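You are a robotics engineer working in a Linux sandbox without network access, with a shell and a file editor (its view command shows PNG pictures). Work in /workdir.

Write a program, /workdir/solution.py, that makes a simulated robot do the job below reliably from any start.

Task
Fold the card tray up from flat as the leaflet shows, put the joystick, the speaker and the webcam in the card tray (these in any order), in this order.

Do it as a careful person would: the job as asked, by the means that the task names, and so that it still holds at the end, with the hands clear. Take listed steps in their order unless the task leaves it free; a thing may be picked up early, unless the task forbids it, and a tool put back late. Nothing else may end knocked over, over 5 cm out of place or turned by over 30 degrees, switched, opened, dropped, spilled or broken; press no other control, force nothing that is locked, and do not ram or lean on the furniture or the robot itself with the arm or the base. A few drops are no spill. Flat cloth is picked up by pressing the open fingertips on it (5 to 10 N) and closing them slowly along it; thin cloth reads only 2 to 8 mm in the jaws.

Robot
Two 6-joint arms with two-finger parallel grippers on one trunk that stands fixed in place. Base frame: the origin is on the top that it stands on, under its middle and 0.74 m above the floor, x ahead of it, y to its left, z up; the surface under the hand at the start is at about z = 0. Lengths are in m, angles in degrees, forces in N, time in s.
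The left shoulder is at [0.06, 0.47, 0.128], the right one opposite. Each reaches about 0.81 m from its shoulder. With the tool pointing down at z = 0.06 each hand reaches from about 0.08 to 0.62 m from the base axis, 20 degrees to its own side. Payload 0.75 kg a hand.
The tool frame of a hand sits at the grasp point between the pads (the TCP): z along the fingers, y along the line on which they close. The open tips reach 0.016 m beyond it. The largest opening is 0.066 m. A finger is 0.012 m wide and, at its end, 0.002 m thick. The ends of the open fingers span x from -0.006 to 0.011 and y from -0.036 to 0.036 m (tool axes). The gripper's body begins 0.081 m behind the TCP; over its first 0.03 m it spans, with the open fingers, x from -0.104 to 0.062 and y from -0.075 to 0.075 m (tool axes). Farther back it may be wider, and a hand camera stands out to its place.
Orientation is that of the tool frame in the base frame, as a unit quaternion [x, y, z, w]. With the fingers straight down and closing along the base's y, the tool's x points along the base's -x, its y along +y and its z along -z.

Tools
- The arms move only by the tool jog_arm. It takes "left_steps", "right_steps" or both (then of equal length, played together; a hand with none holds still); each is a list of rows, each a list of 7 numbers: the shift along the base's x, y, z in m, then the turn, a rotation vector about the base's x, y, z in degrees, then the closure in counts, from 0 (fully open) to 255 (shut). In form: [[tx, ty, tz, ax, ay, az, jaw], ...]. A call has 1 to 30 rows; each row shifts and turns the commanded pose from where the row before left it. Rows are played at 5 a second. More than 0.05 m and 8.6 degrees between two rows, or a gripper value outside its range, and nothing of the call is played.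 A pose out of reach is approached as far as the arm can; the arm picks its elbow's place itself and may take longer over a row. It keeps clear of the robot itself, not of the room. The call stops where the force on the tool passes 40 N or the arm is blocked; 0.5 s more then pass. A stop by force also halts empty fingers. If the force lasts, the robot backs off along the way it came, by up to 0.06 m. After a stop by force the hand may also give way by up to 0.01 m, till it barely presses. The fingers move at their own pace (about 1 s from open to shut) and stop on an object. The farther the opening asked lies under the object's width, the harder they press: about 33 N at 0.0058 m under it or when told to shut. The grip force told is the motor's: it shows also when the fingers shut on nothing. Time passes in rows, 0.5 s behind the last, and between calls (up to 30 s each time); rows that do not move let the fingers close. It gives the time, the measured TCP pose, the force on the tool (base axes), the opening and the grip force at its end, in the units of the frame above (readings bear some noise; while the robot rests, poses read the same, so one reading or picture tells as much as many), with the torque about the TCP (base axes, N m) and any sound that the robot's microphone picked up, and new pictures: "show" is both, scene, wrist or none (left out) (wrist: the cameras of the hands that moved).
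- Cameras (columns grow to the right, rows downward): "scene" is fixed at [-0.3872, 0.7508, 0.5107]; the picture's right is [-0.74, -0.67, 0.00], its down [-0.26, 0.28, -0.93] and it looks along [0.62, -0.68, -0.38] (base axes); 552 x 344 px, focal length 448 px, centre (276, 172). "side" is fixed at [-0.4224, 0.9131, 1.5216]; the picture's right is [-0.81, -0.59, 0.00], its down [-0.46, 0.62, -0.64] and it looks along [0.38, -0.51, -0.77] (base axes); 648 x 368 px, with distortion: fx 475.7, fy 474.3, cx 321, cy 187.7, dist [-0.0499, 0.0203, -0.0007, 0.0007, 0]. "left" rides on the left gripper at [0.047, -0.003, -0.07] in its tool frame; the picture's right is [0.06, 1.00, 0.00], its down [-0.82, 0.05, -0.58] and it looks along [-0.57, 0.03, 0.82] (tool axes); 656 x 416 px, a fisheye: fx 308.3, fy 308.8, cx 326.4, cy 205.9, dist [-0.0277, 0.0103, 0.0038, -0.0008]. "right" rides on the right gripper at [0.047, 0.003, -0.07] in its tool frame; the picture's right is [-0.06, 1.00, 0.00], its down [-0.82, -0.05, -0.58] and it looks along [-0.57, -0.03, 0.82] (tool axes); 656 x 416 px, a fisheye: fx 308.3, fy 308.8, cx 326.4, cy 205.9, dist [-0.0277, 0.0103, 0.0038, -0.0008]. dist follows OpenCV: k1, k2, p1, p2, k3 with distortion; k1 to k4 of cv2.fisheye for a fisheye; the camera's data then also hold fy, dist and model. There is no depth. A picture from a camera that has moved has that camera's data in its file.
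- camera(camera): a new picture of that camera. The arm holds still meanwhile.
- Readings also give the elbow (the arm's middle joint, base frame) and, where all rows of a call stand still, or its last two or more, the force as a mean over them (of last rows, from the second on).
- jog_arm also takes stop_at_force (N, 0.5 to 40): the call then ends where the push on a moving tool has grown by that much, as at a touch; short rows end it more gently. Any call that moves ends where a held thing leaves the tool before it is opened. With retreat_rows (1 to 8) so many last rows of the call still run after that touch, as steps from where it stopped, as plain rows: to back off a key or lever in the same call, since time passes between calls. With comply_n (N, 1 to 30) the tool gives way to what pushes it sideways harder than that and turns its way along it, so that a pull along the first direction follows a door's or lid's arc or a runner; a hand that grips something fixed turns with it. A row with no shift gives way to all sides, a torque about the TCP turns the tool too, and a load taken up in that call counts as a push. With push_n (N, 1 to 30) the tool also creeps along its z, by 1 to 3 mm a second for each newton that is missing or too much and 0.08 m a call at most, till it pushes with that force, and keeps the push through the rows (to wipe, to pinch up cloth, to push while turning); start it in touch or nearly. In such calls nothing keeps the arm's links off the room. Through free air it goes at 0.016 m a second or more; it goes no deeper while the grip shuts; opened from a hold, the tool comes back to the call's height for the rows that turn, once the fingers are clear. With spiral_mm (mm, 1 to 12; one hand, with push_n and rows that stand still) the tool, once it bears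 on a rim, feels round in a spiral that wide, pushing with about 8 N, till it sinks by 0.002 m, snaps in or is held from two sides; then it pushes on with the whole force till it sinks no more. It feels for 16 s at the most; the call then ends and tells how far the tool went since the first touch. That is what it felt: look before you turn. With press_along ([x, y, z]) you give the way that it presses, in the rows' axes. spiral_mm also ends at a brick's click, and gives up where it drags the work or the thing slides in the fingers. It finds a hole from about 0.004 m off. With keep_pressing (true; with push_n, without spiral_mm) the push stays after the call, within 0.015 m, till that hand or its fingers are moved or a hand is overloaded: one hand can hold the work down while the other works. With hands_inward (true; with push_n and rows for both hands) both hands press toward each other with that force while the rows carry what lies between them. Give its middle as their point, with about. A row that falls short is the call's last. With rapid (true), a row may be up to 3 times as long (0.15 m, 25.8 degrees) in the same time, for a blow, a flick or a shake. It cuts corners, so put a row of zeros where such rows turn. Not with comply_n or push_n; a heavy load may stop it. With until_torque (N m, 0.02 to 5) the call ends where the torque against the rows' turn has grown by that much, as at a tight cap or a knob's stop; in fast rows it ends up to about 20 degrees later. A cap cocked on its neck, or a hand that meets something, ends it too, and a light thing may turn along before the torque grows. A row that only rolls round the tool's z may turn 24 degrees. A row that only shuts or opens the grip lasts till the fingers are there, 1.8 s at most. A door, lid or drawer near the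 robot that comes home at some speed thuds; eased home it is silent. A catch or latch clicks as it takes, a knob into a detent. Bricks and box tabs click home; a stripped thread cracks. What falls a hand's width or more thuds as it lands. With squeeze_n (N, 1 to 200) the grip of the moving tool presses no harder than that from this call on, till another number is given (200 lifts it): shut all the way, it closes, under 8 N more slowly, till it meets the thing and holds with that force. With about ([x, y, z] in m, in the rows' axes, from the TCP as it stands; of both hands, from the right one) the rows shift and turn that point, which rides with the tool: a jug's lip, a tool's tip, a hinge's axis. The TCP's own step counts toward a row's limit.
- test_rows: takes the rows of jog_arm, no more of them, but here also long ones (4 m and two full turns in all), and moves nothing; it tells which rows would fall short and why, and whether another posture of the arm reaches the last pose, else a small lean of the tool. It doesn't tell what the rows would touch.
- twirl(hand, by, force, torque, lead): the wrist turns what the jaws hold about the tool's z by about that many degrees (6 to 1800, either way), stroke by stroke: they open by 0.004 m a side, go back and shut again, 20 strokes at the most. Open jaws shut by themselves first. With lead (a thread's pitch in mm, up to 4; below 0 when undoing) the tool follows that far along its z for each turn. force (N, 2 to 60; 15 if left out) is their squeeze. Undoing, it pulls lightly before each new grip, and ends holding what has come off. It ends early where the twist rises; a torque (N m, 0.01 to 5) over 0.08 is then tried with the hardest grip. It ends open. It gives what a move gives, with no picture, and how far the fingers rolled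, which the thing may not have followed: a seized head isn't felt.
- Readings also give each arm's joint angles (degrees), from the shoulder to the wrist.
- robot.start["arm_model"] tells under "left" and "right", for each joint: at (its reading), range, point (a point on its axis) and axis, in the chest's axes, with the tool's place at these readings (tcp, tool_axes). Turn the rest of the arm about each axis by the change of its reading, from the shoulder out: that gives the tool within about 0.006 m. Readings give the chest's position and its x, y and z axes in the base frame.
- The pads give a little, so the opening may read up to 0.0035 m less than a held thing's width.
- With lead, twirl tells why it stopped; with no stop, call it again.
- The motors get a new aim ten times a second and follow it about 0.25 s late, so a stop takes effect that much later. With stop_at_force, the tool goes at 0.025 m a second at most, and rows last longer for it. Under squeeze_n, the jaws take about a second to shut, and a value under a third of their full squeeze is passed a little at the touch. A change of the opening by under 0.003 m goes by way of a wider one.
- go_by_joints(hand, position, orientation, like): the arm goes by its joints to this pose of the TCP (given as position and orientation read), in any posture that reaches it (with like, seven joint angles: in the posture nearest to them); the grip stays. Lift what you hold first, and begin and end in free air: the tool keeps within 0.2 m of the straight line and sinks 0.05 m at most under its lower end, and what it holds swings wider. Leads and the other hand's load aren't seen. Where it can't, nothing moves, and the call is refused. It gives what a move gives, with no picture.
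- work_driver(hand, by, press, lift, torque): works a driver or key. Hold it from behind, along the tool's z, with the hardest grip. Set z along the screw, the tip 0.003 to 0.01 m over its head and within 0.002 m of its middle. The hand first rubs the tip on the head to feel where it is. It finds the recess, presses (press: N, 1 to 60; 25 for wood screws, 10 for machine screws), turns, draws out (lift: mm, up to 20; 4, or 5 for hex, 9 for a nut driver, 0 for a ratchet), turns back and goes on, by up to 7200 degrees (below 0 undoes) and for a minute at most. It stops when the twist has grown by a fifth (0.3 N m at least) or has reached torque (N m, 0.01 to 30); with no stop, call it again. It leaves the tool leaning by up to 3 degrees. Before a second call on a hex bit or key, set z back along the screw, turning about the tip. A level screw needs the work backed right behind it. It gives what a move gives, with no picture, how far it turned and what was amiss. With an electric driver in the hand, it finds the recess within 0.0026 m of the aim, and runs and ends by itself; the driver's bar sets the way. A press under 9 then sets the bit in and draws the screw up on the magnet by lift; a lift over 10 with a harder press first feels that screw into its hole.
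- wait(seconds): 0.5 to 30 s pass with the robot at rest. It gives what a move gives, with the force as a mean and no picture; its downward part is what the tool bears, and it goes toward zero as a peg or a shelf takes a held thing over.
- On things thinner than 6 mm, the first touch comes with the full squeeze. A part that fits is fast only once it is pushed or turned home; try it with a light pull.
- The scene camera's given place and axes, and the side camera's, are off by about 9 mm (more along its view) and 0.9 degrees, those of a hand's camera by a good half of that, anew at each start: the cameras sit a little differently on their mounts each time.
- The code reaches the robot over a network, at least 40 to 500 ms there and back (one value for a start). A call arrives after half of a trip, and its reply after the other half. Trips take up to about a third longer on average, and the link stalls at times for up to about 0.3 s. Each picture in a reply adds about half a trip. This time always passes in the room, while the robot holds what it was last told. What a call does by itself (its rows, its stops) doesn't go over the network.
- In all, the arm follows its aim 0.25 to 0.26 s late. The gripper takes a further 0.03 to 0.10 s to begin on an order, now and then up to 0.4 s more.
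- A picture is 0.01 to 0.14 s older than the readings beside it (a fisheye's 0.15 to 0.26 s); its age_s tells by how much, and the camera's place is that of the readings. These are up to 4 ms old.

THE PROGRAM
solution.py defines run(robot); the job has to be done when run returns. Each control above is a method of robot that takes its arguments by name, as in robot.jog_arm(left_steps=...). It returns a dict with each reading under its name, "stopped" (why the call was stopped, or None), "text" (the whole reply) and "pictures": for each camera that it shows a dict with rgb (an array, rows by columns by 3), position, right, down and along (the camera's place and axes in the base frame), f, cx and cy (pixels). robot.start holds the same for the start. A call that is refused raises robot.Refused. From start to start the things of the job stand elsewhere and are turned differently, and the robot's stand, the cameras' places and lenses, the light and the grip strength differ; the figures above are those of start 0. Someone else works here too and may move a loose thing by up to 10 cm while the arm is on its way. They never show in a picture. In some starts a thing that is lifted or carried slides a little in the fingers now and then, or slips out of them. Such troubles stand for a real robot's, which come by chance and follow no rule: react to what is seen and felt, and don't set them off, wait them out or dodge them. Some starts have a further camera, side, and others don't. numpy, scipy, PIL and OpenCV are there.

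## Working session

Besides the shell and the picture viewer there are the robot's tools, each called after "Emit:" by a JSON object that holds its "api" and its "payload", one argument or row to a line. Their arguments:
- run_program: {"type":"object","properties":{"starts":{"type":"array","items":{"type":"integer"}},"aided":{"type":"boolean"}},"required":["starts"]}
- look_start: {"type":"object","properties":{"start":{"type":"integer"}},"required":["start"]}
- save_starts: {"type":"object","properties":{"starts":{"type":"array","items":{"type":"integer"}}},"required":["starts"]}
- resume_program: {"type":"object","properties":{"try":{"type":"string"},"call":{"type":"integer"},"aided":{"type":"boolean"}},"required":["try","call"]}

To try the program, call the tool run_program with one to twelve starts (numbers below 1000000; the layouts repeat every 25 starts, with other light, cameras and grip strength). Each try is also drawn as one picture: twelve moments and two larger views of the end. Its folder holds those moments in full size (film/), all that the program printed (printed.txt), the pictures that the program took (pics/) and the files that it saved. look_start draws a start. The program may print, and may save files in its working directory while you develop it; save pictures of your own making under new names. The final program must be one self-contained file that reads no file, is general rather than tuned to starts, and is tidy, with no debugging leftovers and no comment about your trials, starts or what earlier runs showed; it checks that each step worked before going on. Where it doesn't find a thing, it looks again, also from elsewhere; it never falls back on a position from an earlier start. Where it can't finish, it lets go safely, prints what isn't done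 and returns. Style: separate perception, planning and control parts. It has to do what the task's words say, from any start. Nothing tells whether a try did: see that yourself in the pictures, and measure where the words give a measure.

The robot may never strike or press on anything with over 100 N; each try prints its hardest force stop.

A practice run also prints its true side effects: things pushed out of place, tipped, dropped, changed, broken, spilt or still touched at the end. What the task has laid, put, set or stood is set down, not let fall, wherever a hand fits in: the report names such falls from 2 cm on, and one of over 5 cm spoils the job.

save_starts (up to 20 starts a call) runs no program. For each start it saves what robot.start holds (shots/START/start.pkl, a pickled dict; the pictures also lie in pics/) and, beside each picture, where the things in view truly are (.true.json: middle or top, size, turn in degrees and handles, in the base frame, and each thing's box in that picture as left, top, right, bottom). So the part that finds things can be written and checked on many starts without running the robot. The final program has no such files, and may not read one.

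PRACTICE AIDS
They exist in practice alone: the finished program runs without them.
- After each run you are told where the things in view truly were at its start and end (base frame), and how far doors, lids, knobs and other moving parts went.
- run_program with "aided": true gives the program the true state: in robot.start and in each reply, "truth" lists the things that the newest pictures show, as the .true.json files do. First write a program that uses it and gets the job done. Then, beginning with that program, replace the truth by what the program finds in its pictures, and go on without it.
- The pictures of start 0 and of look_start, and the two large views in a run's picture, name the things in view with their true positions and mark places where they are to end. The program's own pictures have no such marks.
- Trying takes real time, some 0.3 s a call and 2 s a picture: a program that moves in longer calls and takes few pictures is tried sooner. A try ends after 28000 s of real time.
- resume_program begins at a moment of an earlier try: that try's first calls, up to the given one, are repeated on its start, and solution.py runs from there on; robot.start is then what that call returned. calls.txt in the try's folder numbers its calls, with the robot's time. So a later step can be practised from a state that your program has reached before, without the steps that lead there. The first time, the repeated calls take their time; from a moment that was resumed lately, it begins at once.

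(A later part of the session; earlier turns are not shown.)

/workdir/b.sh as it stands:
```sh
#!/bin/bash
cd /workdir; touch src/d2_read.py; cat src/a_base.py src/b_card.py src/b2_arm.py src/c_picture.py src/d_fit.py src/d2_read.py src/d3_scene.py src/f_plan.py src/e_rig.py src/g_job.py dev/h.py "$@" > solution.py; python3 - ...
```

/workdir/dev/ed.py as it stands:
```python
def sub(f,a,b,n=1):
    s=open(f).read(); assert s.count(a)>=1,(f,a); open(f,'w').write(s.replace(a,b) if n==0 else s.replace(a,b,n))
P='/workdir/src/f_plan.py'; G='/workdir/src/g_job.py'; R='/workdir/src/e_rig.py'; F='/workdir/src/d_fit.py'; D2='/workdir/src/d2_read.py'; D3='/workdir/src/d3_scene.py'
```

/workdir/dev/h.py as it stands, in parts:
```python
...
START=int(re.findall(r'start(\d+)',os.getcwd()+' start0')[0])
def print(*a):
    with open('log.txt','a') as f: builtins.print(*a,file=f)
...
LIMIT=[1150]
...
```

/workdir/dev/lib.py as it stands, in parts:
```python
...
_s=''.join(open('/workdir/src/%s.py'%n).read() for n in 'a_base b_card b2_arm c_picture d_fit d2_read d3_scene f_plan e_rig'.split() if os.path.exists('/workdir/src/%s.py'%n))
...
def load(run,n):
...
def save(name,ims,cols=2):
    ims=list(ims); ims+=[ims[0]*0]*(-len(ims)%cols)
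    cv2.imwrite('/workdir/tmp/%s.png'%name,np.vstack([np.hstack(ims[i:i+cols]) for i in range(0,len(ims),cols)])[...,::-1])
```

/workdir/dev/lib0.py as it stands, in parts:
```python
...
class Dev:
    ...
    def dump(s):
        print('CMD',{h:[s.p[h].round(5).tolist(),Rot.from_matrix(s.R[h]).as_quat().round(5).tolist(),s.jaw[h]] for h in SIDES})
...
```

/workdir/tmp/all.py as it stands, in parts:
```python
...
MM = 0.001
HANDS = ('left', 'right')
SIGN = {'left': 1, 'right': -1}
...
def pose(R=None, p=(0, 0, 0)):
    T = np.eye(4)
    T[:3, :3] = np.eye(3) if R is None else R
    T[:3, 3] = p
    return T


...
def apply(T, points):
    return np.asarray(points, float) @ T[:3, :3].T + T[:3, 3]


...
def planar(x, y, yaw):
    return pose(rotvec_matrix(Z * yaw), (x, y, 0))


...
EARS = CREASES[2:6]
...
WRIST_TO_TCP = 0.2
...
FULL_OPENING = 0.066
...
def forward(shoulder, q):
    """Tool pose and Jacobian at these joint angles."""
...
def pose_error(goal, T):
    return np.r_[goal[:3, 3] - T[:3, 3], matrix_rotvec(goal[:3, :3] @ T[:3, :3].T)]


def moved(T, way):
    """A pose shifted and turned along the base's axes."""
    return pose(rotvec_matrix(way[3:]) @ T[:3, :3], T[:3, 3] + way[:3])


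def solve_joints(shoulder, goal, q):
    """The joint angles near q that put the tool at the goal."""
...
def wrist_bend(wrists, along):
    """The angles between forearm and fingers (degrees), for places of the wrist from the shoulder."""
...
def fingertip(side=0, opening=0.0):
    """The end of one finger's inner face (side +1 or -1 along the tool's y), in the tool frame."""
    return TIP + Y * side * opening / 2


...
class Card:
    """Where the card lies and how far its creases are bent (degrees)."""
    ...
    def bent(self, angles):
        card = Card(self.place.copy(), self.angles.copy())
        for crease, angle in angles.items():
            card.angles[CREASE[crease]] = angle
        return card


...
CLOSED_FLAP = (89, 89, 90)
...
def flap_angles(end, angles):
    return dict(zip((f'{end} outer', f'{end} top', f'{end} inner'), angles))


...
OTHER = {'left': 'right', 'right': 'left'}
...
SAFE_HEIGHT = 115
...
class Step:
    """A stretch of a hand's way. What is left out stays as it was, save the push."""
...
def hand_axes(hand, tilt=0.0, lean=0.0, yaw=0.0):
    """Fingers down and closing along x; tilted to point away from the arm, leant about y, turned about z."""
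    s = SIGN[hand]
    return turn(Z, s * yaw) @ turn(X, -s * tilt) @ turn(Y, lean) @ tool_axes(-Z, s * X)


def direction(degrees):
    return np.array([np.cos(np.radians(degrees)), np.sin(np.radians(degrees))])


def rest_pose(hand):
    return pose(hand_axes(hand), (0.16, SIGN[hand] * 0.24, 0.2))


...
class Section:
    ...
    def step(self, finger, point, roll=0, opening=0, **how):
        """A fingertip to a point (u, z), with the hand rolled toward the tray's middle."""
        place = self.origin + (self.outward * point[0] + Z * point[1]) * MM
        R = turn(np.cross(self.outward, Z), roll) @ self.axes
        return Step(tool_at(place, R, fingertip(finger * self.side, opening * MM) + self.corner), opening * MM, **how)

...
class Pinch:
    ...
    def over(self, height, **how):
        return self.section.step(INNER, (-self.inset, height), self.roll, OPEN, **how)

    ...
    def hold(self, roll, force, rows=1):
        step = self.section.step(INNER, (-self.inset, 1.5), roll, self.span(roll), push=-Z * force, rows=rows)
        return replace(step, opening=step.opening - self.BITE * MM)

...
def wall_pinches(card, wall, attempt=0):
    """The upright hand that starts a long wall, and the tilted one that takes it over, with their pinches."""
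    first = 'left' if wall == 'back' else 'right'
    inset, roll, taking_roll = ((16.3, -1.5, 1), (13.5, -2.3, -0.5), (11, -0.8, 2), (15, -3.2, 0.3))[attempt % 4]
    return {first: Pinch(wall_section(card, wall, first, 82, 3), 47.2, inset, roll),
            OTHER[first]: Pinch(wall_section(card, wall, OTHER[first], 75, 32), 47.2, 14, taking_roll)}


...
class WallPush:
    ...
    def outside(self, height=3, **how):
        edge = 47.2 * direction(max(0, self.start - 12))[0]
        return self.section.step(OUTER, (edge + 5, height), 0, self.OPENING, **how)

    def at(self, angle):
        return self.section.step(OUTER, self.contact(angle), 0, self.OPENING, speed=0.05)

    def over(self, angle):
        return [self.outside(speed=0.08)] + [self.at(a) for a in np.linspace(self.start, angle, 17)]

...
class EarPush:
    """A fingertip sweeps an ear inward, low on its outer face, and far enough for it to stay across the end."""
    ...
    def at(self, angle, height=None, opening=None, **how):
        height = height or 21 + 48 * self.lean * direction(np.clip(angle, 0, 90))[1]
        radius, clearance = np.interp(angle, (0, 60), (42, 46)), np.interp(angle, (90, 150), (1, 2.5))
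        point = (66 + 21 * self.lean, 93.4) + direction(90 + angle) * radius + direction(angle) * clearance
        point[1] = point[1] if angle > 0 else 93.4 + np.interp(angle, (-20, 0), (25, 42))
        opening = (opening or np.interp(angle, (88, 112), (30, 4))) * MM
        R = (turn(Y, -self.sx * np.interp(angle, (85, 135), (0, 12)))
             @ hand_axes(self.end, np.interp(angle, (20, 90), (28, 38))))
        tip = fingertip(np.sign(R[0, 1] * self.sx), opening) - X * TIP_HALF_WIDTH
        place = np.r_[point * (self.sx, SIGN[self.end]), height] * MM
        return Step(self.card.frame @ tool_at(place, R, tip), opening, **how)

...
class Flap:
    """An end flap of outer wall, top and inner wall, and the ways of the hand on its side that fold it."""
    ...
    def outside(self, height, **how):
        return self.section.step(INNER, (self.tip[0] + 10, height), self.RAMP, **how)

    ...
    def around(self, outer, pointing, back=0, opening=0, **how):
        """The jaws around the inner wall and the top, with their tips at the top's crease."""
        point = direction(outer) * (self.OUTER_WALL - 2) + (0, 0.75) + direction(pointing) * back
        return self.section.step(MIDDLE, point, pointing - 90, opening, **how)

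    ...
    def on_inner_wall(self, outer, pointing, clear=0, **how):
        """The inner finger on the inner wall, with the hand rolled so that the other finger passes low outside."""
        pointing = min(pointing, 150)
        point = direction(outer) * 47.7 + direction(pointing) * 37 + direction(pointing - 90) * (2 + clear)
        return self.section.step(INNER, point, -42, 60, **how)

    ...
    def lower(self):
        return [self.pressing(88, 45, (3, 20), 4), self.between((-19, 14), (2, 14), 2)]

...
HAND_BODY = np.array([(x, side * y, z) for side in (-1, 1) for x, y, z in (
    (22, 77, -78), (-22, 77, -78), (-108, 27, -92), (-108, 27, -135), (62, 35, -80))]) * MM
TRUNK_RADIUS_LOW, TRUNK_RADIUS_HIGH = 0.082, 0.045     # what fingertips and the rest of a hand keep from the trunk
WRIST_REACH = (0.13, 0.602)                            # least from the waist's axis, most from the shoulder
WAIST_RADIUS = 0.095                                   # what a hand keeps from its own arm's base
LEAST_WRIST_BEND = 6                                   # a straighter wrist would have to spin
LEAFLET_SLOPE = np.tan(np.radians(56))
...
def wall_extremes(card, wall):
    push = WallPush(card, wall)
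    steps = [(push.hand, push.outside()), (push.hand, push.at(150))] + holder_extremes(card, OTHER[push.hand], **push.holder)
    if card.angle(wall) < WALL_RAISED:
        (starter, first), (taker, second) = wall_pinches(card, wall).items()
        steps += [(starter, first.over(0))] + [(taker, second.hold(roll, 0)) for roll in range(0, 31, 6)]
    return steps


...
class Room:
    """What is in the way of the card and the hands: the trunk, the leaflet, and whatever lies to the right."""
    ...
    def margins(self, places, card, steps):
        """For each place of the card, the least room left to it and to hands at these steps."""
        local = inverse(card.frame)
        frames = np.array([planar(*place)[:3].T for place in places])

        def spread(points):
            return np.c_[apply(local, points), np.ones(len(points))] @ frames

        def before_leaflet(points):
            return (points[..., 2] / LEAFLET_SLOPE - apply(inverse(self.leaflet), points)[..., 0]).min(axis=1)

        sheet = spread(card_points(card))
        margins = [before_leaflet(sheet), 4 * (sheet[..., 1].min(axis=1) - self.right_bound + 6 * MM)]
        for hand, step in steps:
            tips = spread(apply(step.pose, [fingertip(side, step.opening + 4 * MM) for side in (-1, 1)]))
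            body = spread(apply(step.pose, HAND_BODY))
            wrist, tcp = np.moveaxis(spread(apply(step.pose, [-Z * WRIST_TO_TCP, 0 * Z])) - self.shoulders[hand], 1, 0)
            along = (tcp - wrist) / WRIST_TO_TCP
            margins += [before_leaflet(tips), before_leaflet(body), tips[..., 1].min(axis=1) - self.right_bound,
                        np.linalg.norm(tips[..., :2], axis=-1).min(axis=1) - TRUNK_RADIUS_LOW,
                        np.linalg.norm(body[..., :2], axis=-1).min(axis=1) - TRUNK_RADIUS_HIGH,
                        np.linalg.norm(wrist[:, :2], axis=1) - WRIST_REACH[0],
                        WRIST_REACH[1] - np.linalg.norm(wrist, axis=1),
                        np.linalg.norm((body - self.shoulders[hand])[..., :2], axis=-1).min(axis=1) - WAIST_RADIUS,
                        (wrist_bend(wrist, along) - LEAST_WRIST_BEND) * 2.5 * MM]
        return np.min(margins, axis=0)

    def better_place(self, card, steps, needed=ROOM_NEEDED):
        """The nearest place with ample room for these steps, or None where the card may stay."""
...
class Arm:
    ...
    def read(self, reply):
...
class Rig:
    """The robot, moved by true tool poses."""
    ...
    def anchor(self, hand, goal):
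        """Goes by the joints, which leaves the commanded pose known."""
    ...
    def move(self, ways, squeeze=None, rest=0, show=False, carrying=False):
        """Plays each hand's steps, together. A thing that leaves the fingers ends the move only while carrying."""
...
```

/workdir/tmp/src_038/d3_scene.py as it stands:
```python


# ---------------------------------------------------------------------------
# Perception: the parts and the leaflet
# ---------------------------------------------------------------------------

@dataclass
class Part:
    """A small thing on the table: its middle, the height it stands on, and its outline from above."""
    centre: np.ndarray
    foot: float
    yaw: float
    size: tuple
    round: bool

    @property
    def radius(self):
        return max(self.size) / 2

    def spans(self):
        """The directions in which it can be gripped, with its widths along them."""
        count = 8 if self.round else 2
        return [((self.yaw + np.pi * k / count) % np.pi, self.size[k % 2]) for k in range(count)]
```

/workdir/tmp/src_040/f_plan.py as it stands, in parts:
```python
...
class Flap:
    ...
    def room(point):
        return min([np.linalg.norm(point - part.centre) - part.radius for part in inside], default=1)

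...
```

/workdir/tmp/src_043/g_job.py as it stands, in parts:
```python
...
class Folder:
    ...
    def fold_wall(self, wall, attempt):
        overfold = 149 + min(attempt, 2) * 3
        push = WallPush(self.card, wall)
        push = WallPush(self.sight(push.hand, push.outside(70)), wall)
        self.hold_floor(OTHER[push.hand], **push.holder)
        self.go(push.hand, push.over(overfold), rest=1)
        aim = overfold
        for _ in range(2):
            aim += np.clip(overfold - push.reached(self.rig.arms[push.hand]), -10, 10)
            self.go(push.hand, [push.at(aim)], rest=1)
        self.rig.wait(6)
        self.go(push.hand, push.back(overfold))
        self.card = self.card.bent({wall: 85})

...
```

```bash
cd /workdir && cat > dev/z3.py <<'E'
LIMIT[0]=5000
@guarded
def run(robot):
    rig=Rig(robot)
    rig.move({h:[Step(rest_pose(h),FULL_OPENING)] for h in HANDS})
    for h in HANDS: rig.anchor(h,rest_pose(h))
    def test(hand,steps):
        arm=rig.arms[hand]; stops=[moved(steps[0].pose,np.r_[0,0,0.13,0,0,0])]+[s.pose for s in steps]
        ways=[pose_error(g,s) for s,g in zip([arm.command]+stops,stops)]
        rows=[np.r_[w[:3],np.degrees(w[3:])].tolist()+[int(255*(1-s.opening/FULL_OPENING))] for w,s in zip(ways,[steps[0]]+steps)]
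        t=robot.test_rows(**{hand+'_steps':rows})['text']
        return 'short by' not in t,t
    def away(hand): rig.move({hand:[Step(pose(hand_axes(hand),(0.3,SIGN[hand]*0.45,0.2)))],OTHER[hand]:[Step(rest_pose(OTHER[hand]))]})
    def bisect(f,bad,good):
        why=''
        for _ in range(6):
            m=(bad+good)/2; ok,t=f(m)
            if ok: good=m
            else: bad=m; why=re.sub(r'\s+',' ',t)
        return good,re.findall(r'row \d+: ([^;]*);',why)[:1]
    C=lambda x,y,yaw,**k: Card(np.array([x*MM,y*MM,np.radians(yaw)])).bent(k)
    out=[]
    def note(*a): out.append(a); print(*a); pickle.dump(out,open('out.pkl','wb'))
    if START==0:
        away('left')
        for y in (110,130,150,170):
            for yaw in (-14,-4,6):
                note('starter',y,yaw,*bisect(lambda x:test('right',[wall_pinches(C(x,y,yaw),'front')['right'].over(0)]),150,246))
        away('right')
        for x in (165,185,205):
            for yaw in (-12,0):
                note('taker',x,yaw,*bisect(lambda y:test('left',[wall_pinches(C(x,y,yaw),'front')['left'].hold(r,0) for r in (0,10,20,30)]),260,132))
    else:
        away('left')
        for y in (40,80,120,160):
            for yaw in (-12,0,12):
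                def f(x):
                    p=EarPush(C(x,y,yaw,front=88,back=86),'right','front'); return test('right',[p.at(a,12) for a in (p.start,20,60,100,147)])
                note('ear',y,yaw,*bisect(f,100,228))
        for y in (40,80,120,160):
            def f(x):
                p=Flap(C(x,y,0),'right'); return test('right',[p.outside(2),p.around(35,115),p.on_inner_wall(40,90),*p.lower()])
            note('flap',y,0,*bisect(f,80,208))
E
./b.sh dev/z3.py
```

```text
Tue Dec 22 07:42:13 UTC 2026
```

Emit:
{"api": "run_program", "payload": {
  "starts": [0,1],
  "aided": true
}}

```text
start 0: the program ran to its end; ended at 25 s after 113 calls; force stops 0; side effects: none; picture: runs/046_start0/film.png
truly, at the start (base frame, m): card tray middle [0.133, 0.041, 0.001], turned -94.0 degrees; joystick middle [0.126, -0.238, 0.02], turned -110.0 degrees; card tray inside top [0.137, 0.041, 0.002], turned -94.0 degrees; speaker middle [0.186, -0.26, 0.014], turned -110.0 degrees; webcam middle [0.25, -0.283, 0.018], turned -110.0 degrees; purple plug middle [0.536, 0.501, 0.007], turned 90.0 degrees; purple plug middle [0.536, 0.559, 0.007], turned 90.0 degrees; yellow plug middle [0.538, 0.617, 0.007], turned 90.0 degrees; kit parts tray middle [0.182, -0.258, 0.006], turned -110.0 degrees; yellow plug middle [0.538, 0.675, 0.007], turned 90.0 degrees; purple lead middle [0.648, 0.53, 0.003]; white plug middle [0.536, 0.733, 0.007], turned 90.0 degrees; yellow lead middle [0.648, 0.646, 0.003]; wiring chart middle [0.286, 0.82, 0.133], turned 90.0 degrees; white plug middle [0.536, 0.791, 0.007], turned 90.0 degrees; folding leaflet middle [0.412, 0.075, 0.133], turned -95.0 degrees
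truly, at the end (base frame, m): card tray middle [0.133, 0.041, 0.001], turned -94.0 degrees; joystick middle [0.126, -0.238, 0.02], turned -110.0 degrees; card tray inside top [0.137, 0.041, 0.002], turned -94.0 degrees; speaker middle [0.186, -0.26, 0.014], turned -110.0 degrees; webcam middle [0.25, -0.283, 0.018], turned -110.0 degrees; card tray left inner wall middle [0.145, 0.212, 0.001], turned to 0.0 degrees (shut 90.0, open 0.0); card tray left wall top middle [0.143, 0.186, 0.001], turned to 0.0 degrees (shut 90.0, open 0.0); card tray left outer wall middle [0.142, 0.161, 0.001], turned to 0.0 degrees (shut 90.0, open 0.0); card tray left back ear middle [0.23, 0.157, 0.001], turned to 0.0 degrees (shut 90.0, open 0.0); card tray left front ear middle [0.054, 0.17, 0.001], turned to 0.0 degrees (shut 90.0, open 0.0); card tray back wall middle [0.222, 0.035, 0.001], turned to 0.0 degrees (shut 90.0, open 0.0); kit parts tray middle [0.182, -0.258, 0.006], turned -110.0 degrees; card tray front wall middle [0.044, 0.048, 0.001], turned to 0.0 degrees (shut 90.0, open 0.0); folding leaflet middle [0.412, 0.075, 0.133], turned -95.0 degrees; card tray right outer wall middle [0.125, -0.078, 0.001], turned to 0.0 degrees (shut 90.0, open 0.0); card tray right back ear middle [0.212, -0.087, 0.001], turned to 0.0 degrees (shut 90.0, open 0.0)
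truly, parts that move: card tray left inner wall turns from 90 (shut) to 0 (open) degrees: 0 at the start, 0 to 0 on the way, 0 at the end; card tray left wall top turns from 90 (shut) to 0 (open) degrees: 0 at the start, 0 to 0 on the way, 0 at the end; card tray left outer wall turns from 90 (shut) to 0 (open) degrees: 0 at the start, 0 to 0 on the way, 0 at the end; card tray left back ear turns from 90 (shut) to 0 (open) degrees: 0 at the start, 0 to 0 on the way, 0 at the end; card tray left front ear turns from 90 (shut) to 0 (open) degrees: 0 at the start, 0 to 0 on the way, 0 at the end; card tray right inner wall turns from 90 (shut) to 0 (open) degrees: 0 at the start, 0 to 0 on the way, 0 at the end; card tray right wall top turns from 90 (shut) to 0 (open) degrees: 0 at the start, 0 to 0 on the way, 0 at the end; card tray right back ear turns from 90 (shut) to 0 (open) degrees: 0 at the start, 0 to 0 on the way, 0 at the end

start 1: the program ran to its end; ended at 59 s after 100 calls; force stops 0; side effects: none; picture: runs/046_start1/film.png
truly, at the start (base frame, m): card tray middle [0.155, 0.028, 0.001], turned -76.0 degrees; joystick middle [0.313, -0.294, 0.02], turned 64.0 degrees; card tray inside top [0.159, 0.029, 0.002], turned -76.0 degrees; speaker middle [0.255, -0.266, 0.014], turned 64.0 degrees; webcam middle [0.194, -0.236, 0.018], turned 64.0 degrees; purple plug middle [0.536, 0.501, 0.007], turned 90.0 degrees; purple plug middle [0.536, 0.559, 0.007], turned 90.0 degrees; yellow plug middle [0.538, 0.617, 0.007], turned 90.0 degrees; kit parts tray middle [0.259, -0.268, 0.006], turned 64.0 degrees; yellow plug middle [0.538, 0.675, 0.007], turned 90.0 degrees; purple lead middle [0.648, 0.53, 0.003]; white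 plug middle [0.536, 0.733, 0.007], turned 90.0 degrees; yellow lead middle [0.648, 0.646, 0.003]; wiring chart middle [0.286, 0.82, 0.133], turned 90.0 degrees; folding leaflet middle [0.41, 0.097, 0.133], turned -93.0 degrees; card tray left back ear middle [0.211, 0.168, 0.001], turned to 0.0 degrees (shut 90.0, open 0.0)
truly, at the end (base frame, m): card tray middle [0.155, 0.028, 0.001], turned -76.0 degrees; joystick middle [0.313, -0.294, 0.02], turned 64.0 degrees; card tray inside top [0.159, 0.029, 0.002], turned -76.0 degrees; speaker middle [0.255, -0.266, 0.014], turned 64.0 degrees; webcam middle [0.194, -0.236, 0.018], turned 64.0 degrees; kit parts tray middle [0.259, -0.268, 0.006], turned 64.0 degrees; card tray right inner wall middle [0.195, -0.137, 0.001], turned to 0.0 degrees (shut 90.0, open 0.0); card tray right wall top middle [0.189, -0.113, 0.001], turned to 0.0 degrees (shut 90.0, open 0.0); card tray right front ear middle [0.098, -0.111, 0.001], turned to 0.0 degrees (shut 90.0, open 0.0); card tray right outer wall middle [0.183, -0.088, 0.001], turned to 0.0 degrees (shut 90.0, open 0.0); card tray right back ear middle [0.269, -0.07, 0.001], turned to 0.0 degrees (shut 90.0, open 0.0); purple plug middle [0.536, 0.501, 0.007], turned 90.0 degrees; purple plug middle [0.536, 0.559, 0.007], turned 90.0 degrees; card tray front wall middle [0.068, 0.007, 0.001], turned to 0.0 degrees (shut 90.0, open 0.0); yellow plug middle [0.538, 0.617, 0.007], turned 90.0 degrees; card tray left back ear middle [0.211, 0.168, 0.001], turned to 0.0 degrees (shut 90.0, open 0.0)
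truly, parts that move: card tray left back ear turns from 90 (shut) to 0 (open) degrees: 0 at the start, 0 to 0 on the way, 0 at the end; card tray left inner wall turns from 90 (shut) to 0 (open) degrees: 0 at the start, 0 to 0 on the way, 0 at the end; card tray left wall top turns from 90 (shut) to 0 (open) degrees: 0 at the start, 0 to 0 on the way, 0 at the end; card tray left outer wall turns from 90 (shut) to 0 (open) degrees: 0 at the start, 0 to 0 on the way, 0 at the end; card tray right inner wall turns from 90 (shut) to 0 (open) degrees: 0 at the start, 0 to 0 on the way, 0 at the end; card tray right wall top turns from 90 (shut) to 0 (open) degrees: 0 at the start, 0 to 0 on the way, 0 at the end; card tray right front ear turns from 90 (shut) to 0 (open) degrees: 0 at the start, 0 to 0 on the way, 0 at the end; card tray right outer wall turns from 90 (shut) to 0 (open) degrees: 0 at the start, 0 to 0 on the way, 0 at the end
```

```bash
cd /workdir && cat runs/046_start*/log.txt | cut -c1-150
```

```text
starter 110 -14 175.5 ["the arm would meet the robot's body"]
starter 110 -4 193.5 ["the arm would meet the robot's body"]
starter 110 6 183.0 ["the arm would meet the robot's body"]
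starter 130 -14 151.5 []
starter 130 -4 177.0 ["the arm would meet the robot's body"]
starter 130 6 178.5 ["the arm would meet the robot's body"]
starter 150 -14 151.5 []
starter 150 -4 151.5 []
starter 150 6 165.0 ["the arm would meet the robot's body"]
starter 170 -14 246 ['the arm is stretched']
starter 170 -4 151.5 []
starter 170 6 151.5 []
taker 165 -12 182.0 ["the arm would meet the robot's body"]
taker 165 0 190.0 ["the arm would meet the robot's body"]
taker 185 -12 188.0 ["the arm would meet the robot's body"]
taker 185 0 198.0 ["the arm would meet the robot's body"]
taker 205 -12 202.0 ["the arm would meet the robot's body"]
taker 205 0 198.0 ["the arm would meet the robot's body"]
ear 40 -12 176.0 ["the arm can't take that pose from this posture"]
ear 40 0 124.0 ["the arm would meet the robot's body"]
ear 40 12 102.0 []
ear 80 -12 186.0 ["the arm would meet the robot's body"]
ear 80 0 138.0 ["the arm would meet the robot's body"]
ear 80 12 116.0 ["the arm would meet the robot's body"]
ear 120 -12 202.0 ["the arm would meet the robot's body"]
ear 120 0 166.0 ["the arm would meet the robot's body"]
ear 120 12 130.0 ["the arm would meet the robot's body"]
ear 160 -12 204.0 ["the arm would meet the robot's body"]
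ear 160 0 174.0 ["the arm would meet the robot's body"]
ear 160 12 136.0 ["the arm would meet the robot's body"]
flap 40 0 116.0 ["the arm can't take that pose from this posture"]
flap 80 0 124.0 ["the arm can't take that pose from this posture"]
flap 120 0 116.0 ["the arm can't take that pose from this posture"]
flap 160 0 82.0 []
```

```bash
cd /workdir && grep -oh "row [0-9]*: [^;]*;" runs/*/log.txt | sed 's/row [0-9]*: //' | sort | uniq -c; awk '$2>=118 && $2<=157' runs/045_start7/calls.txt | tr '\n' ' '; cat dev/clear.py; grep -n "raise_wall front" runs/045_start7/log.txt | cut -c1-330
```

```text
      2 joint 4 at its end (1 is at the shoulder);
      6 the arm can't take that pose from this posture;
      4 the arm would meet the other arm;
     17 the arm would meet the robot's body;
40 119.7 s jog_arm 41 122.6 s jog_arm 42 124.5 s jog_arm 43 125.5 s jog_arm 44 126.5 s jog_arm 45 127.9 s jog_arm 46 129.7 s jog_arm 47 131.4 s jog_arm 48 133.6 s jog_arm 49 136.9 s jog_arm 50 140.3 s jog_arm 51 142.2 s jog_arm 52 143.2 s jog_arm 53 144.2 s jog_arm 54 145.6 s jog_arm 55 147.8 s jog_arm 56 148.6 s jog_arm 57 150.8 s jog_arm 58 151.6 s jog_arm 59 152.5 s go_by_joints 60 153.4 s go_by_joints 61 155.8 s jog_arm import sys; sys.path.insert(0,'/workdir')
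from solution import *
from scipy.spatial import cKDTree
from builtins import print
def box(x0,x1,y0,y1,z0,z1,s=6):
    g=np.meshgrid(*[np.linspace(a,b,max(2,int(abs(b-a)/s)+1)) for a,b in((x0,x1),(y0,y1),(z0,z1))]); return np.stack(g,-1).reshape(-1,3)
def cloud(w,fingers=True):
    P=[box(-22,22,-77,77,-102,-78),box(22,62,-35,35,-102,-80),box(-40,15,-27,27,-135,-100),box(-36,26,-33,33,-225,-135),box(-108,-55,-27,27,-135,-92),box(-55,-40,-20,20,-135,-100)]
    if fingers:
      for h in np.arange(0,94,4.):
        hw=min(25,5+h*.3); t=min(24,2+h*.33); c=3.5*max(0,1-h/50)
        for s in(-1,1): P.append(box(c-hw,c+hw,s*w/2,s*(w/2+t),15.6-h,15.6-h,4))
    return np.vstack(P)*MM
def gap(T1,w1,T2,w2): return cKDTree(apply(T1,cloud(w1))).query(apply(T2,cloud(w2)))[0].min()*1e3
if __name__=='__main__':
    H=lambda x,y,t:tool_at(np.array([x,y,1.5])*MM,hand_axes('right',t),TIP+X*TIP_HALF_WIDTH)
    for yw,tw,yh,th in((70,5,-65,30),(62,12,-70,28),(35,30,-35,42),(40,32,-40,42),(45,30,-45,38)):
        print('wall',yw,tw,yh,th,[round(gap(tool_at(np.array([x,yw,z])*MM,hand_axes('left',tw),fingertip(1,.04)+X*.005),40,H(-14,yh,th),36)) for x,z in((110,4),(66,35),(37,21))])
    for tw,yh,th in((15,-40,24),(35,-40,24),(35,-45,24),(40,-40,25)):
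        print('ear',tw,yh,th,[round(gap(tool_at(np.array([x,y,z])*MM,hand_axes('left',tw)),0,H(0,yh,th),50)) for x,y,z in((24,100,25),(35,60,25),(42,55,25))])
    for lean,yh,th in((25,-40,24),(30,-40,24)):
        print('flap',lean,yh,th,[round(gap(tool_at(np.array([0,y,z])*MM,turn(X,-lean)@tool_axes(-Z,Y)),0,H(0,yh,th),50)) for y,z in((96,85),(70,75),(58,48),(62,35))])
11:120 raise_wall front 0 call 40 v24
13:137 raise_wall front 1 call 49 v28
14:raise_wall front: right hand out of reach, approached as far as the arm can: row 4 (row 4: the arm would meet the robot's body; short by 0.008 m and 1.0 degrees)
16:156 raise_wall front 2 call 61 v32
17:raise_wall front: right hand out of reach, approached as far as the arm can: row 4 (row 4: the arm would meet the robot's body; short by 0.004 m and 1.0 degrees)
19:176 raise_wall front 3 call 73 v36
20:raise_wall front: right hand out of reach, approached as far as the arm can: row 4 (row 4: the arm would meet the robot's body; short by 0.009 m and 1.0 degrees)
22:195 raise_wall front 4 call 85 v40
23:raise_wall front: right hand out of reach, approached as far as the arm can: row 4 (row 4: the arm would meet the robot's body; short by 0.007 m and 1.0 degrees)
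```

```bash
cd /workdir && ls runs/045_start7/film; cat > tmp/t9.py <<'E'
exec(open('/workdir/dev/lib.py').read())
save('p1',[load('045_start7',n).raw for n in (28,29)]+[cv2.resize(cv2.imread(f)[...,::-1],(656,416)) for f in sorted(glob.glob('/workdir/runs/045_start7/film/*'))[6:10]])
E
python3 tmp/t9.py
```

```text
00_0s.png
01_17s.png
02_35s.png
03_59s.png
04_72s.png
05_98s.png
06_112s.png
07_134s.png
08_151s.png
09_180s.png
10_201s.png
11_224s.png
```

View /workdir/tmp/p1.png

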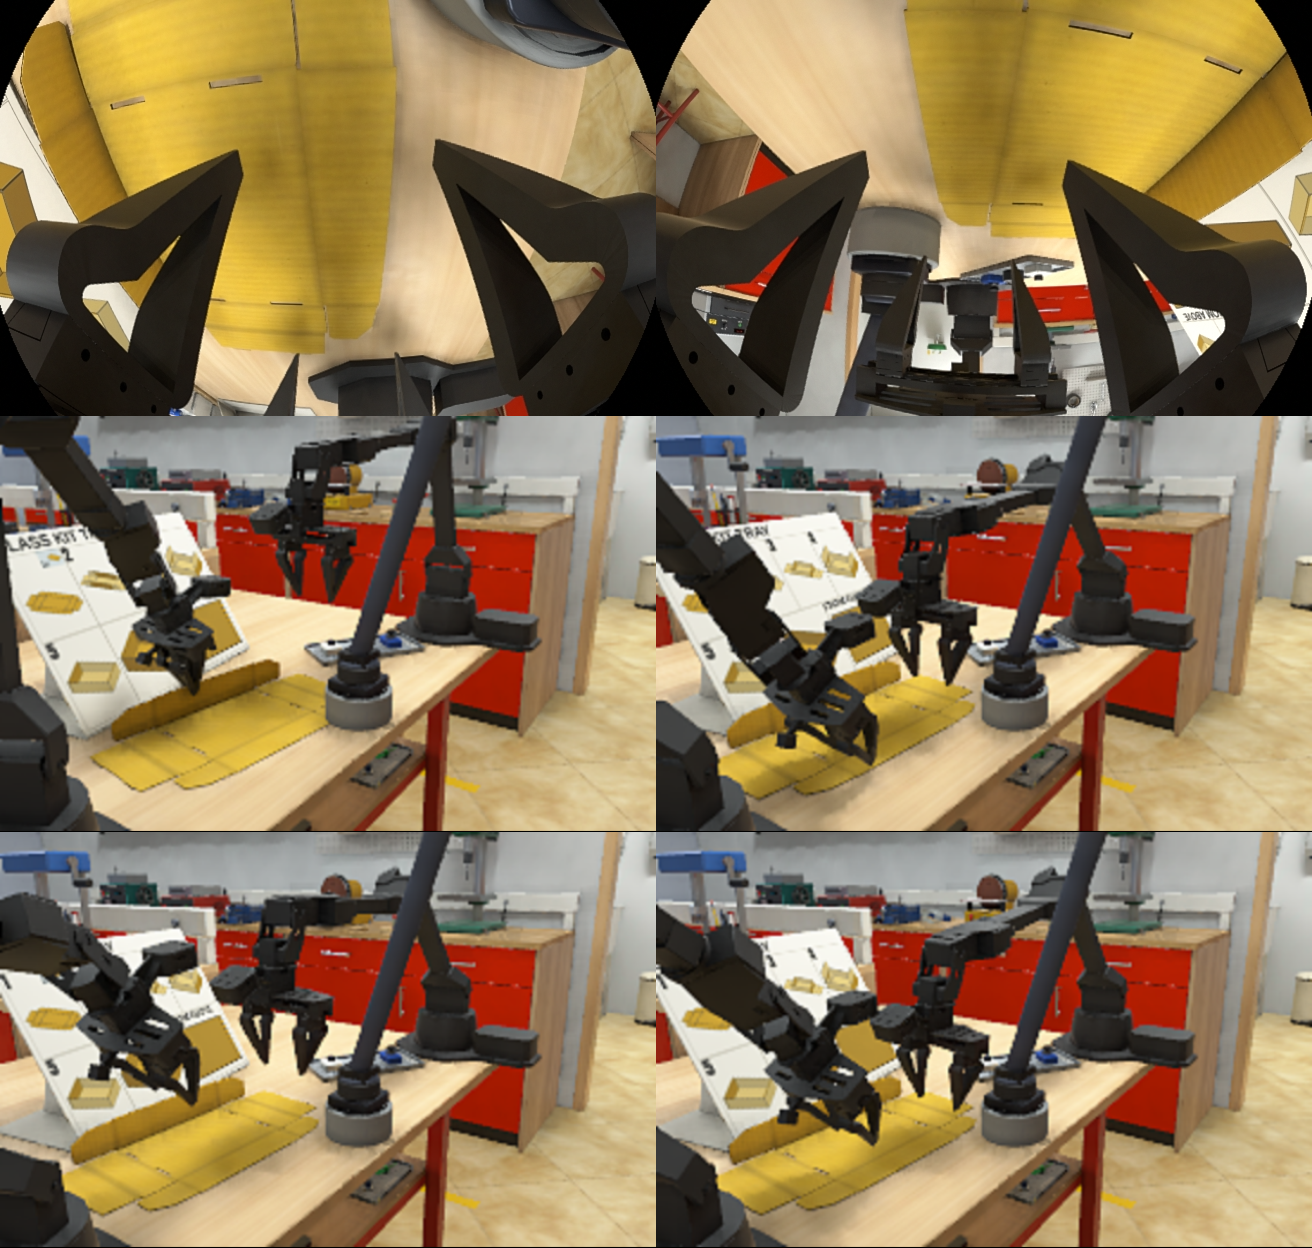

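```bash
cd /workdir && cat > tmp/t11.py <<'E'
exec(open('/workdir/dev/lib.py').read())
C=lambda x,y,yaw,**k: Card(np.array([x*MM,y*MM,np.radians(yaw)])).bent(k)
sh={h:np.array([.06,.47*SIGN[h],.128]) for h in HANDS}
def rep(hand,steps):
    B=np.vstack([apply(s.pose,HAND_BODY) for s in steps]); r=np.linalg.norm(B[:,:2],axis=1); k=r.argmin()
    T=np.vstack([apply(s.pose,[fingertip(i,s.opening+.004) for i in(-1,1)]) for s in steps])
    W=np.array([apply(s.pose,-Z*.2) for s in steps])-sh[hand]
    e=[forward(sh[hand],solve_joints(sh[hand],s.pose,np.radians([-SIGN[hand]*80,10,80,0,70,0]))) for s in steps[:0]]
    return 'body r%.0f z%.0f #%d/%d tip r%.0f wrist r%.0f reach %.0f waist %.0f bend %.0f'%(r[k]*1e3,B[k,2]*1e3,k%len(HAND_BODY),k//len(HAND_BODY),np.linalg.norm(T[:,:2],axis=1).min()*1e3,np.linalg.norm(W[:,:2],axis=1).min()*1e3,np.linalg.norm(W,axis=1).max()*1e3,np.linalg.norm(B[:,:2]-sh[hand][:2],axis=1).min()*1e3,wrist_bend(W,np.array([s.pose[:3,2] for s in steps])).min())
for s in (0,1):
  for k,a,yaw,b,why in pickle.load(open('/workdir/runs/046_start%d/out.pkl'%s,'rb')):
    if k=='starter': o=rep('right',[wall_pinches(C(b,a,yaw),'front')['right'].over(0)])
    if k=='taker': o=rep('left',[wall_pinches(C(a,b,yaw),'front')['left'].hold(r,0) for r in (0,10,20,30)])
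    if k=='ear': p=EarPush(C(b,a,yaw,front=88,back=86),'right','front'); o=rep('right',[p.at(x,12) for x in (p.start,20,60,100,147)])
    if k=='flap': p=Flap(C(b,a,0),'right'); o=rep('right',[p.outside(2),p.around(35,115),p.on_inner_wall(40,90),*p.lower()])
    print(k,a,yaw,b,(why+[''])[0][-9:],o)
E
python3 tmp/t11.py
```

```text
starter 110 -14 175.5 ot's body body r25 z91 #9/0 tip r77 wrist r519 reach 526 waist 457 bend 67
starter 110 -4 193.5 ot's body body r33 z90 #5/0 tip r82 wrist r503 reach 511 waist 448 bend 64
starter 110 6 183.0 ot's body body r33 z90 #5/0 tip r77 wrist r488 reach 496 waist 428 bend 61
starter 130 -14 151.5  body r23 z91 #9/0 tip r86 wrist r539 reach 546 waist 476 bend 71
starter 130 -4 177.0 ot's body body r42 z90 #5/0 tip r82 wrist r522 reach 529 waist 467 bend 67
starter 130 6 178.5 ot's body body r31 z90 #5/0 tip r81 wrist r508 reach 515 waist 448 bend 64
starter 150 -14 151.5  body r43 z91 #9/0 tip r105 wrist r559 reach 566 waist 496 bend 75
starter 150 -4 151.5  body r29 z91 #9/0 tip r86 wrist r542 reach 548 waist 484 bend 71
starter 150 6 165.0 ot's body body r36 z90 #5/0 tip r83 wrist r527 reach 534 waist 468 bend 68
starter 170 -14 246 stretched body r114 z91 #9/0 tip r168 wrist r585 reach 591 waist 526 bend 83
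starter 170 -4 151.5  body r44 z91 #9/0 tip r105 wrist r562 reach 568 waist 504 bend 75
starter 170 6 151.5  body r50 z91 #9/0 tip r92 wrist r547 reach 553 waist 488 bend 72
taker 165 -12 182.0 ot's body body r246 z154 #2/0 tip r283 wrist r112 reach 201 waist 100 bend 26
taker 165 0 190.0 ot's body body r230 z154 #2/0 tip r266 wrist r100 reach 164 waist 109 bend 11
taker 185 -12 188.0 ot's body body r258 z154 #2/0 tip r295 wrist r119 reach 214 waist 101 bend 31
taker 185 0 198.0 ot's body body r243 z154 #2/0 tip r279 wrist r99 reach 175 waist 101 bend 17
taker 205 -12 202.0 ot's body body r278 z154 #2/0 tip r315 wrist r125 reach 225 waist 101 bend 36
taker 205 0 198.0 ot's body body r250 z154 #2/0 tip r285 wrist r109 reach 191 waist 105 bend 21
ear 40 -12 176.0 s posture body r72 z112 #6/4 tip r98 wrist r285 reach 337 waist 288 bend 4
ear 40 0 124.0 ot's body body r51 z157 #7/0 tip r84 wrist r274 reach 329 waist 275 bend 9
ear 40 12 102.0  body r64 z157 #7/0 tip r78 wrist r276 reach 337 waist 265 bend 17
ear 80 -12 186.0 ot's body body r40 z104 #6/0 tip r85 wrist r326 reach 377 waist 329 bend 6
ear 80 0 138.0 ot's body body r46 z112 #6/4 tip r74 wrist r316 reach 371 waist 315 bend 12
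ear 80 12 116.0 ot's body body r47 z157 #7/0 tip r88 wrist r318 reach 378 waist 306 bend 20
ear 120 -12 202.0 ot's body body r34 z104 #6/0 tip r98 wrist r368 reach 420 waist 371 bend 10
ear 120 0 166.0 ot's body body r38 z104 #6/0 tip r86 wrist r360 reach 416 waist 356 bend 16
ear 120 12 130.0 ot's body body r58 z112 #6/4 tip r80 wrist r360 reach 420 waist 348 bend 23
ear 160 -12 204.0 ot's body body r28 z84 #5/0 tip r112 wrist r408 reach 459 waist 411 bend 14
ear 160 0 174.0 ot's body body r35 z104 #6/0 tip r99 wrist r400 reach 456 waist 397 bend 19
ear 160 12 136.0 ot's body body r33 z104 #6/0 tip r86 wrist r400 reach 460 waist 388 bend 26
flap 40 0 116.0 s posture body r59 z110 #9/4 tip r119 wrist r214 reach 482 waist 198 bend 11
flap 80 0 124.0 s posture body r67 z123 #9/3 tip r124 wrist r254 reach 522 waist 239 bend 10
flap 120 0 116.0 s posture body r58 z110 #4/4 tip r116 wrist r292 reach 560 waist 277 bend 8
flap 160 0 82.0  body r34 z111 #4/3 tip r85 wrist r326 reach 597 waist 315 bend 6
```

```bash
cd /workdir && cat tmp/l1.py | cut -c1-260; ls shots | tr '\n' ' '; ls shots/7 shots/7/pics
```

```text
exec(open('/workdir/dev/lib.py').read().replace("exec(compile(_s","_s=_s.replace('    if totals.max() < 20','    VOTES.append(totals.max())\\n    if totals.max() < 20');VOTES=[];exec(compile(_s"))
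seen=set()
for d in sorted(glob.glob('/workdir/runs/0[23]*'))[::-1]:
    run=d.split('/')[-1]; s=run.split('start')[1]
    if s in seen or not os.path.exists(d+'/v012.pkl'): continue
    try:
        vs=[load(run,n) for n in range(1,11)]; cal={}
        for n in range(11,30):
            D=pickle.load(open(d+'/v%03d.pkl'%n,'rb')); cal[D['hand']]=D
            if len(cal)==2: break
        for v in vs: D=cal[v.hand]; v.camera=forward(np.array([.06,.47*SIGN[v.hand],.128]),v.joints+D['offsets'])[0]@D['mount']
        l=vs[-1].truth['folding leaflet']
    except Exception as e: continue
    seen.add(s); ly=np.radians(l['yaw']+90); T=planar(*(np.array(l['centre'][:2])-np.array([np.cos(ly),np.sin(ly)])*0.0965),ly)
    card=fit_card(vs[:2],vs[0].card,np.r_[.02,.02,.1,np.full(12,1e-3)],CAMERA_SPREAD,(40,25,16,8,4,3)).card
    t0=time.time(); L=find_leaflet(vs,card); E=inverse(T)@L
    print(run,'votes',VOTES[-1],'dx %.1f dyaw %.1f'%(E[0,3]*1e3,np.degrees(np.arctan2(E[1,0],E[0,0]))),'card dx %.1f'%((card.place[0]-vs[0].card.place[0])*1e3),'end %.0f'%(E[1,3]*1e3+210),'gap %.0f'%((L[0,3]-card.place[0])*1e3),'%.1fs'%(time.time()-t0))
0 1 10 11 12 13 14 15 16 17 18 19 2 20 21 22 23 24 3 4 5 6 7 8 9 shots/7:
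pics
start.pkl

shots/7/pics:
000_left.json
000_left.png
000_left.true.json
000_right.json
000_right.png
000_right.true.json
000_scene.json
000_scene.png
000_scene.true.json
000_side.json
000_side.png
000_side.true.json
```

```bash
cd /workdir && cat > tmp/t12.py <<'E'
exec(open('/workdir/dev/lib.py').read())
sh={h:np.array([.06,.47*SIGN[h],.128]) for h in HANDS}
EX={'raise_wall': wall_extremes,'fold_ears': ear_extremes,'raise_flap': pinch_extremes,'stand_flap': flap_extremes,'pack': packing_extremes}
E=dict.fromkeys(EARS,85)
plan=[('raise_wall','back',dict(back=86)),('raise_wall','front',dict(front=86)),('raise_flap','right',{'right inner':19}),('raise_flap','left',{'left inner':19}),
('fold_ears','left',{'left front':85,'left back':85}),('fold_ears','right',E),('stand_flap','right',flap_angles('right',CLOSED_FLAP)),('stand_flap','left',flap_angles('left',CLOSED_FLAP)),('pack','right',{})]
for s in range(int(sys.argv[1]),25,2):
    T={}
    for f in glob.glob('/workdir/shots/%d/pics/*.true.json'%s):
        t=json.load(open(f)); t=t.get('things',t) if isinstance(t,dict) else t
        T.update({x['name']:x for x in t})
    l=T['folding leaflet']; c=T['card tray']; ly=np.radians(l['yaw']+90)
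    L=planar(*(np.array(l['centre'][:2])-np.array([np.cos(ly),np.sin(ly)])*0.0965),ly)@pose(p=-Y*.24)
    card=Card(np.r_[c['centre'][0]+.004,c['centre'][1],np.radians(c['yaw']+90)]); room=Room(sh,L,card); o=''
    for name,part,bend in plan:
        p=room.better_place(card,EX[name](card,part))
        if p is not None: card=Card(p,card.angles)
        m=room.margins([card.place],card,EX[name](card,part))[0]
        o+=(' (%.0f %.0f %.0f)'%tuple(p*[1e3,1e3,57.3]) if p is not None else ' ')+'%s%.0f'%('!'*int(m<.004),m*1e3)
        card=card.bent(bend)
    print(s,o)
E
cat > tmp/e.py <<'E'
exec(open('/workdir/dev/ed.py').read())
sub(P,"""TRUNK_RADIUS_LOW, TRUNK_RADIUS_HIGH = 0.082, 0.045     # what fingertips and the rest of a hand keep from the trunk
WRIST_REACH = (0.13, 0.602)                            # least from the waist's axis, most from the shoulder
WAIST_RADIUS = 0.095                                   # what a hand keeps from its own arm's base
""","""TRUNK_RADIUS_LOW, TRUNK_RADIUS_HIGH = 0.082, 0.043     # what fingertips and the rest of a hand keep from the trunk
TRUNK_RADIUS_PRESSING = 0.058                          # a hand that presses down is commanded lower, to the trunk's foot
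WRIST_REACH = (0.108, 0.602)                           # least from the waist's axis, most from the shoulder
WAIST_RADIUS = 0.1                                     # what a hand keeps from its own arm's base
""")
sub(P,"""        steps += [(starter, first.over(0))] + [(taker""","""        steps += [(starter, first.over(SAFE_HEIGHT)), (starter, first.over(0, push=-Z))]
        steps += [(taker""")
sub(P,"for roll in range(0, 31, 6)]","for roll in range(0, 31, 6)]")
sub(P,"""            along = (tcp - wrist) / WRIST_TO_TCP
""","""            along = (tcp - wrist) / WRIST_TO_TCP
            trunk = TRUNK_RADIUS_HIGH if step.push is None else TRUNK_RADIUS_PRESSING
""")
sub(P,"np.linalg.norm(body[..., :2], axis=-1).min(axis=1) - TRUNK_RADIUS_HIGH,","np.linalg.norm(body[..., :2], axis=-1).min(axis=1) - trunk,")
sub(P,"""        height = height or 21 + 48 * self.lean * direction(np.clip(angle, 0, 90))[1]
""","""        height = height or np.interp(angle, (-10, 45), (11, 21)) + 48 * self.lean * direction(np.clip(angle, 0, 90))[1]
""")
sub(G,"overfold = 149 + min(attempt, 2) * 3","overfold = {'back': 149, 'front': 144}[wall] + min(attempt, 2) * 4")
E
python3 tmp/e.py; (OMP_NUM_THREADS=1 python3 tmp/t12.py 0 & OMP_NUM_THREADS=1 python3 tmp/t12.py 1; wait) | sort -n
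```

```text
0  13 (225 150 0)17 (220 110 0)16 19 19 (200 130 0)17 18 (210 120 0)17 (205 10 0)16
1  (160 70 0)16 (225 150 0)17 (220 110 0)16 20 19 (200 130 0)17 18 (210 120 0)17 (205 10 0)16Traceback (most recent call last):
  File "/workdir/tmp/t12.py", line 12, in <module>
    l=T['folding leaflet']; c=T['card tray']; ly=np.radians(l['yaw']+90)
      ~^^^^^^^^^^^^^^^^^^^
KeyError: 'folding leaflet'
Traceback (most recent call last):
  File "/workdir/tmp/t12.py", line 12, in <module>
    l=T['folding leaflet']; c=T['card tray']; ly=np.radians(l['yaw']+90)
      ~^^^^^^^^^^^^^^^^^^^
KeyError: 'folding leaflet'
```

```bash
cd /workdir && python3 - <<'E'
import glob,pickle,json
L={}
for d in sorted(glob.glob('/workdir/runs/0[234]*')):
    s=int(d.split('start')[1])%25
    if s in L: continue
    for f in sorted(glob.glob(d+'/v01[0-2].pkl')):
        t=pickle.load(open(f,'rb'))['truth']
        if 'folding leaflet' in t: L[s]=t['folding leaflet']; break
print(sorted(L)); pickle.dump(L,open('/workdir/tmp/leaflets.pkl','wb'))
E
sed -i "s/    l=T\['folding leaflet'\];/    l=T.get('folding leaflet') or pickle.load(open('\/workdir\/tmp\/leaflets.pkl','rb')).get(s)\n    if not l: continue\n   /" tmp/t12.py; (OMP_NUM_THREADS=1 python3 tmp/t12.py 0 & OMP_NUM_THREADS=1 python3 tmp/t12.py 1; wait) | sort -n
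```

```text
[0, 1, 5, 7, 11, 12, 15, 17, 22]
0  13 (225 150 0)17 (220 110 0)16 19 19 (200 130 0)17 18 (210 120 0)17 (205 10 0)16
1  (160 70 0)16 (225 150 0)17 (220 110 0)16 20 19 (200 130 0)17 18 (210 120 0)17 (205 10 0)16
4  24 (220 160 0)16 (180 120 0)16 48 23 5 12 (190 100 0)18 (160 20 0)17
5  14 (230 130 0)16 (220 110 0)16 27 27 (205 130 0)18 16 7 (160 20 0)17
6  19 (215 150 -4)18 (185 120 -12)16 62 33 (155 110 8)14 (155 130 0)17 (175 90 0)18 (160 20 0)17
7  (150 110 0)16 (180 170 -2)6 (135 130 0)14 13 (155 120 0)16 (180 120 4)16 6 (180 90 0)20 (160 20 0)17
8  15 (230 130 0)16 (180 120 0)16 48 23 5 12 (190 100 0)18 (160 20 0)17
9  24 (225 150 0)17 (185 120 -12)16 57 33 (200 130 0)17 17 (210 120 0)17 (205 10 0)16
11  (135 120 0)17 (205 150 -6)15 (185 120 -12)16 35 15 (160 100 2)6 (160 130 0)17 (175 90 0)18 (160 20 0)17
12  7 (230 130 0)16 (220 110 0)16 34 27 14 31 31 (205 10 0)16
13  (140 100 0)16 (190 160 -2)9 (180 120 0)16 29 8 5 25 (190 100 0)18 (160 20 0)17
14  8 (215 150 -4)17 (195 110 0)18 22 22 (155 110 8)14 15 (175 90 0)18 (160 20 0)17
15  (150 70 0)16 (230 20 0)17 17 17 (210 60 0)17 6 37 37 (205 10 0)16
16  23 (225 150 0)17 (135 130 0)14 13 (155 120 0)16 (200 130 0)17 12 (210 120 0)17 (160 20 0)17
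17  8 (195 160 -2)9 (135 130 0)14 13 (155 120 0)16 (195 120 2)16 6 (195 100 0)19 (160 20 0)17
18  18 (195 160 -2)11 (180 120 0)16 35 15 5 14 (190 100 0)18 (160 20 0)17
19  8 (185 170 -2)7 (180 120 0)16 28 6 5 26 (180 90 0)20 (160 20 0)17
20  (175 80 0)18 (200 160 -2)13 (180 120 0)16 48 23 5 26 (190 100 0)18 (160 20 0)17
22  (130 90 -2)17 (185 170 -2)7 (180 120 0)16 19 (160 120 0)18 (140 70 12)16 (145 100 0)16 (175 90 0)18 (160 20 0)17
24  5 (175 170 -2)!2 (170 120 0)18 21 (140 110 -4)17 (170 120 6)16 26 (175 90 0)17 (160 20 0)17
```

```bash
cd /workdir && cat > tmp/t13.py <<'E'
s=open('/workdir/dev/lib.py').read().replace("exec(compile(_s","_s=_s.replace('        return np.min(margins, axis=0)','        self.all=np.array(margins)\\n        return np.min(margins, axis=0)');exec(compile(_s")
exec(s)
sh={h:np.array([.06,.47*SIGN[h],.128]) for h in HANDS}
N='leaftip leafbody right trunktip trunkbody wristin wristout waist bend'.split()
for s,p in ((24,(175,170,-2)),(7,(180,170,-2)),(22,(185,170,-2))):
    T={}
    for f in glob.glob('/workdir/shots/%d/pics/*.true.json'%s):
        t=json.load(open(f)); t=t.get('things',t) if isinstance(t,dict) else t
        T.update({x['name']:x for x in t})
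    l=T.get('folding leaflet') or pickle.load(open('/workdir/tmp/leaflets.pkl','rb')).get(s); c=T['card tray']; ly=np.radians(l['yaw']+90)
    L=planar(*(np.array(l['centre'][:2])-np.array([np.cos(ly),np.sin(ly)])*0.0965),ly)@pose(p=-Y*.24)
    card=Card(np.r_[c['centre'][0]+.004,c['centre'][1],np.radians(c['yaw']+90)]); room=Room(sh,L,card)
    card=Card(np.array(p)*[1e-3,1e-3,1/57.3]).bent(dict(back=86)); st=wall_extremes(card,'front'); room.margins([card.place],card,st); a=room.all[:,0]*1e3
    print(s,l['centre'],l['yaw'],'sheet %.0f'%a[0],[(k//9,st[k//9][0][0],N[k%9],round(m)) for k,m in enumerate(a[2:]) if m<13])
E
python3 tmp/t13.py
```

```text
24 [0.365, 0.158, 0.133] -84.0 sheet 4 [(0, 'l', 'bend', 4), (6, 'r', 'wristout', 8), (7, 'r', 'trunkbody', 2)]
7 [0.402, 0.08, 0.133] -80.0 sheet 7 [(0, 'l', 'bend', 6), (6, 'r', 'wristout', 8), (7, 'r', 'trunkbody', 7)]
22 [0.367, 0.124, 0.133] -88.0 sheet 8 [(0, 'l', 'bend', 8), (6, 'r', 'wristout', 7), (7, 'r', 'trunkbody', 11)]
```

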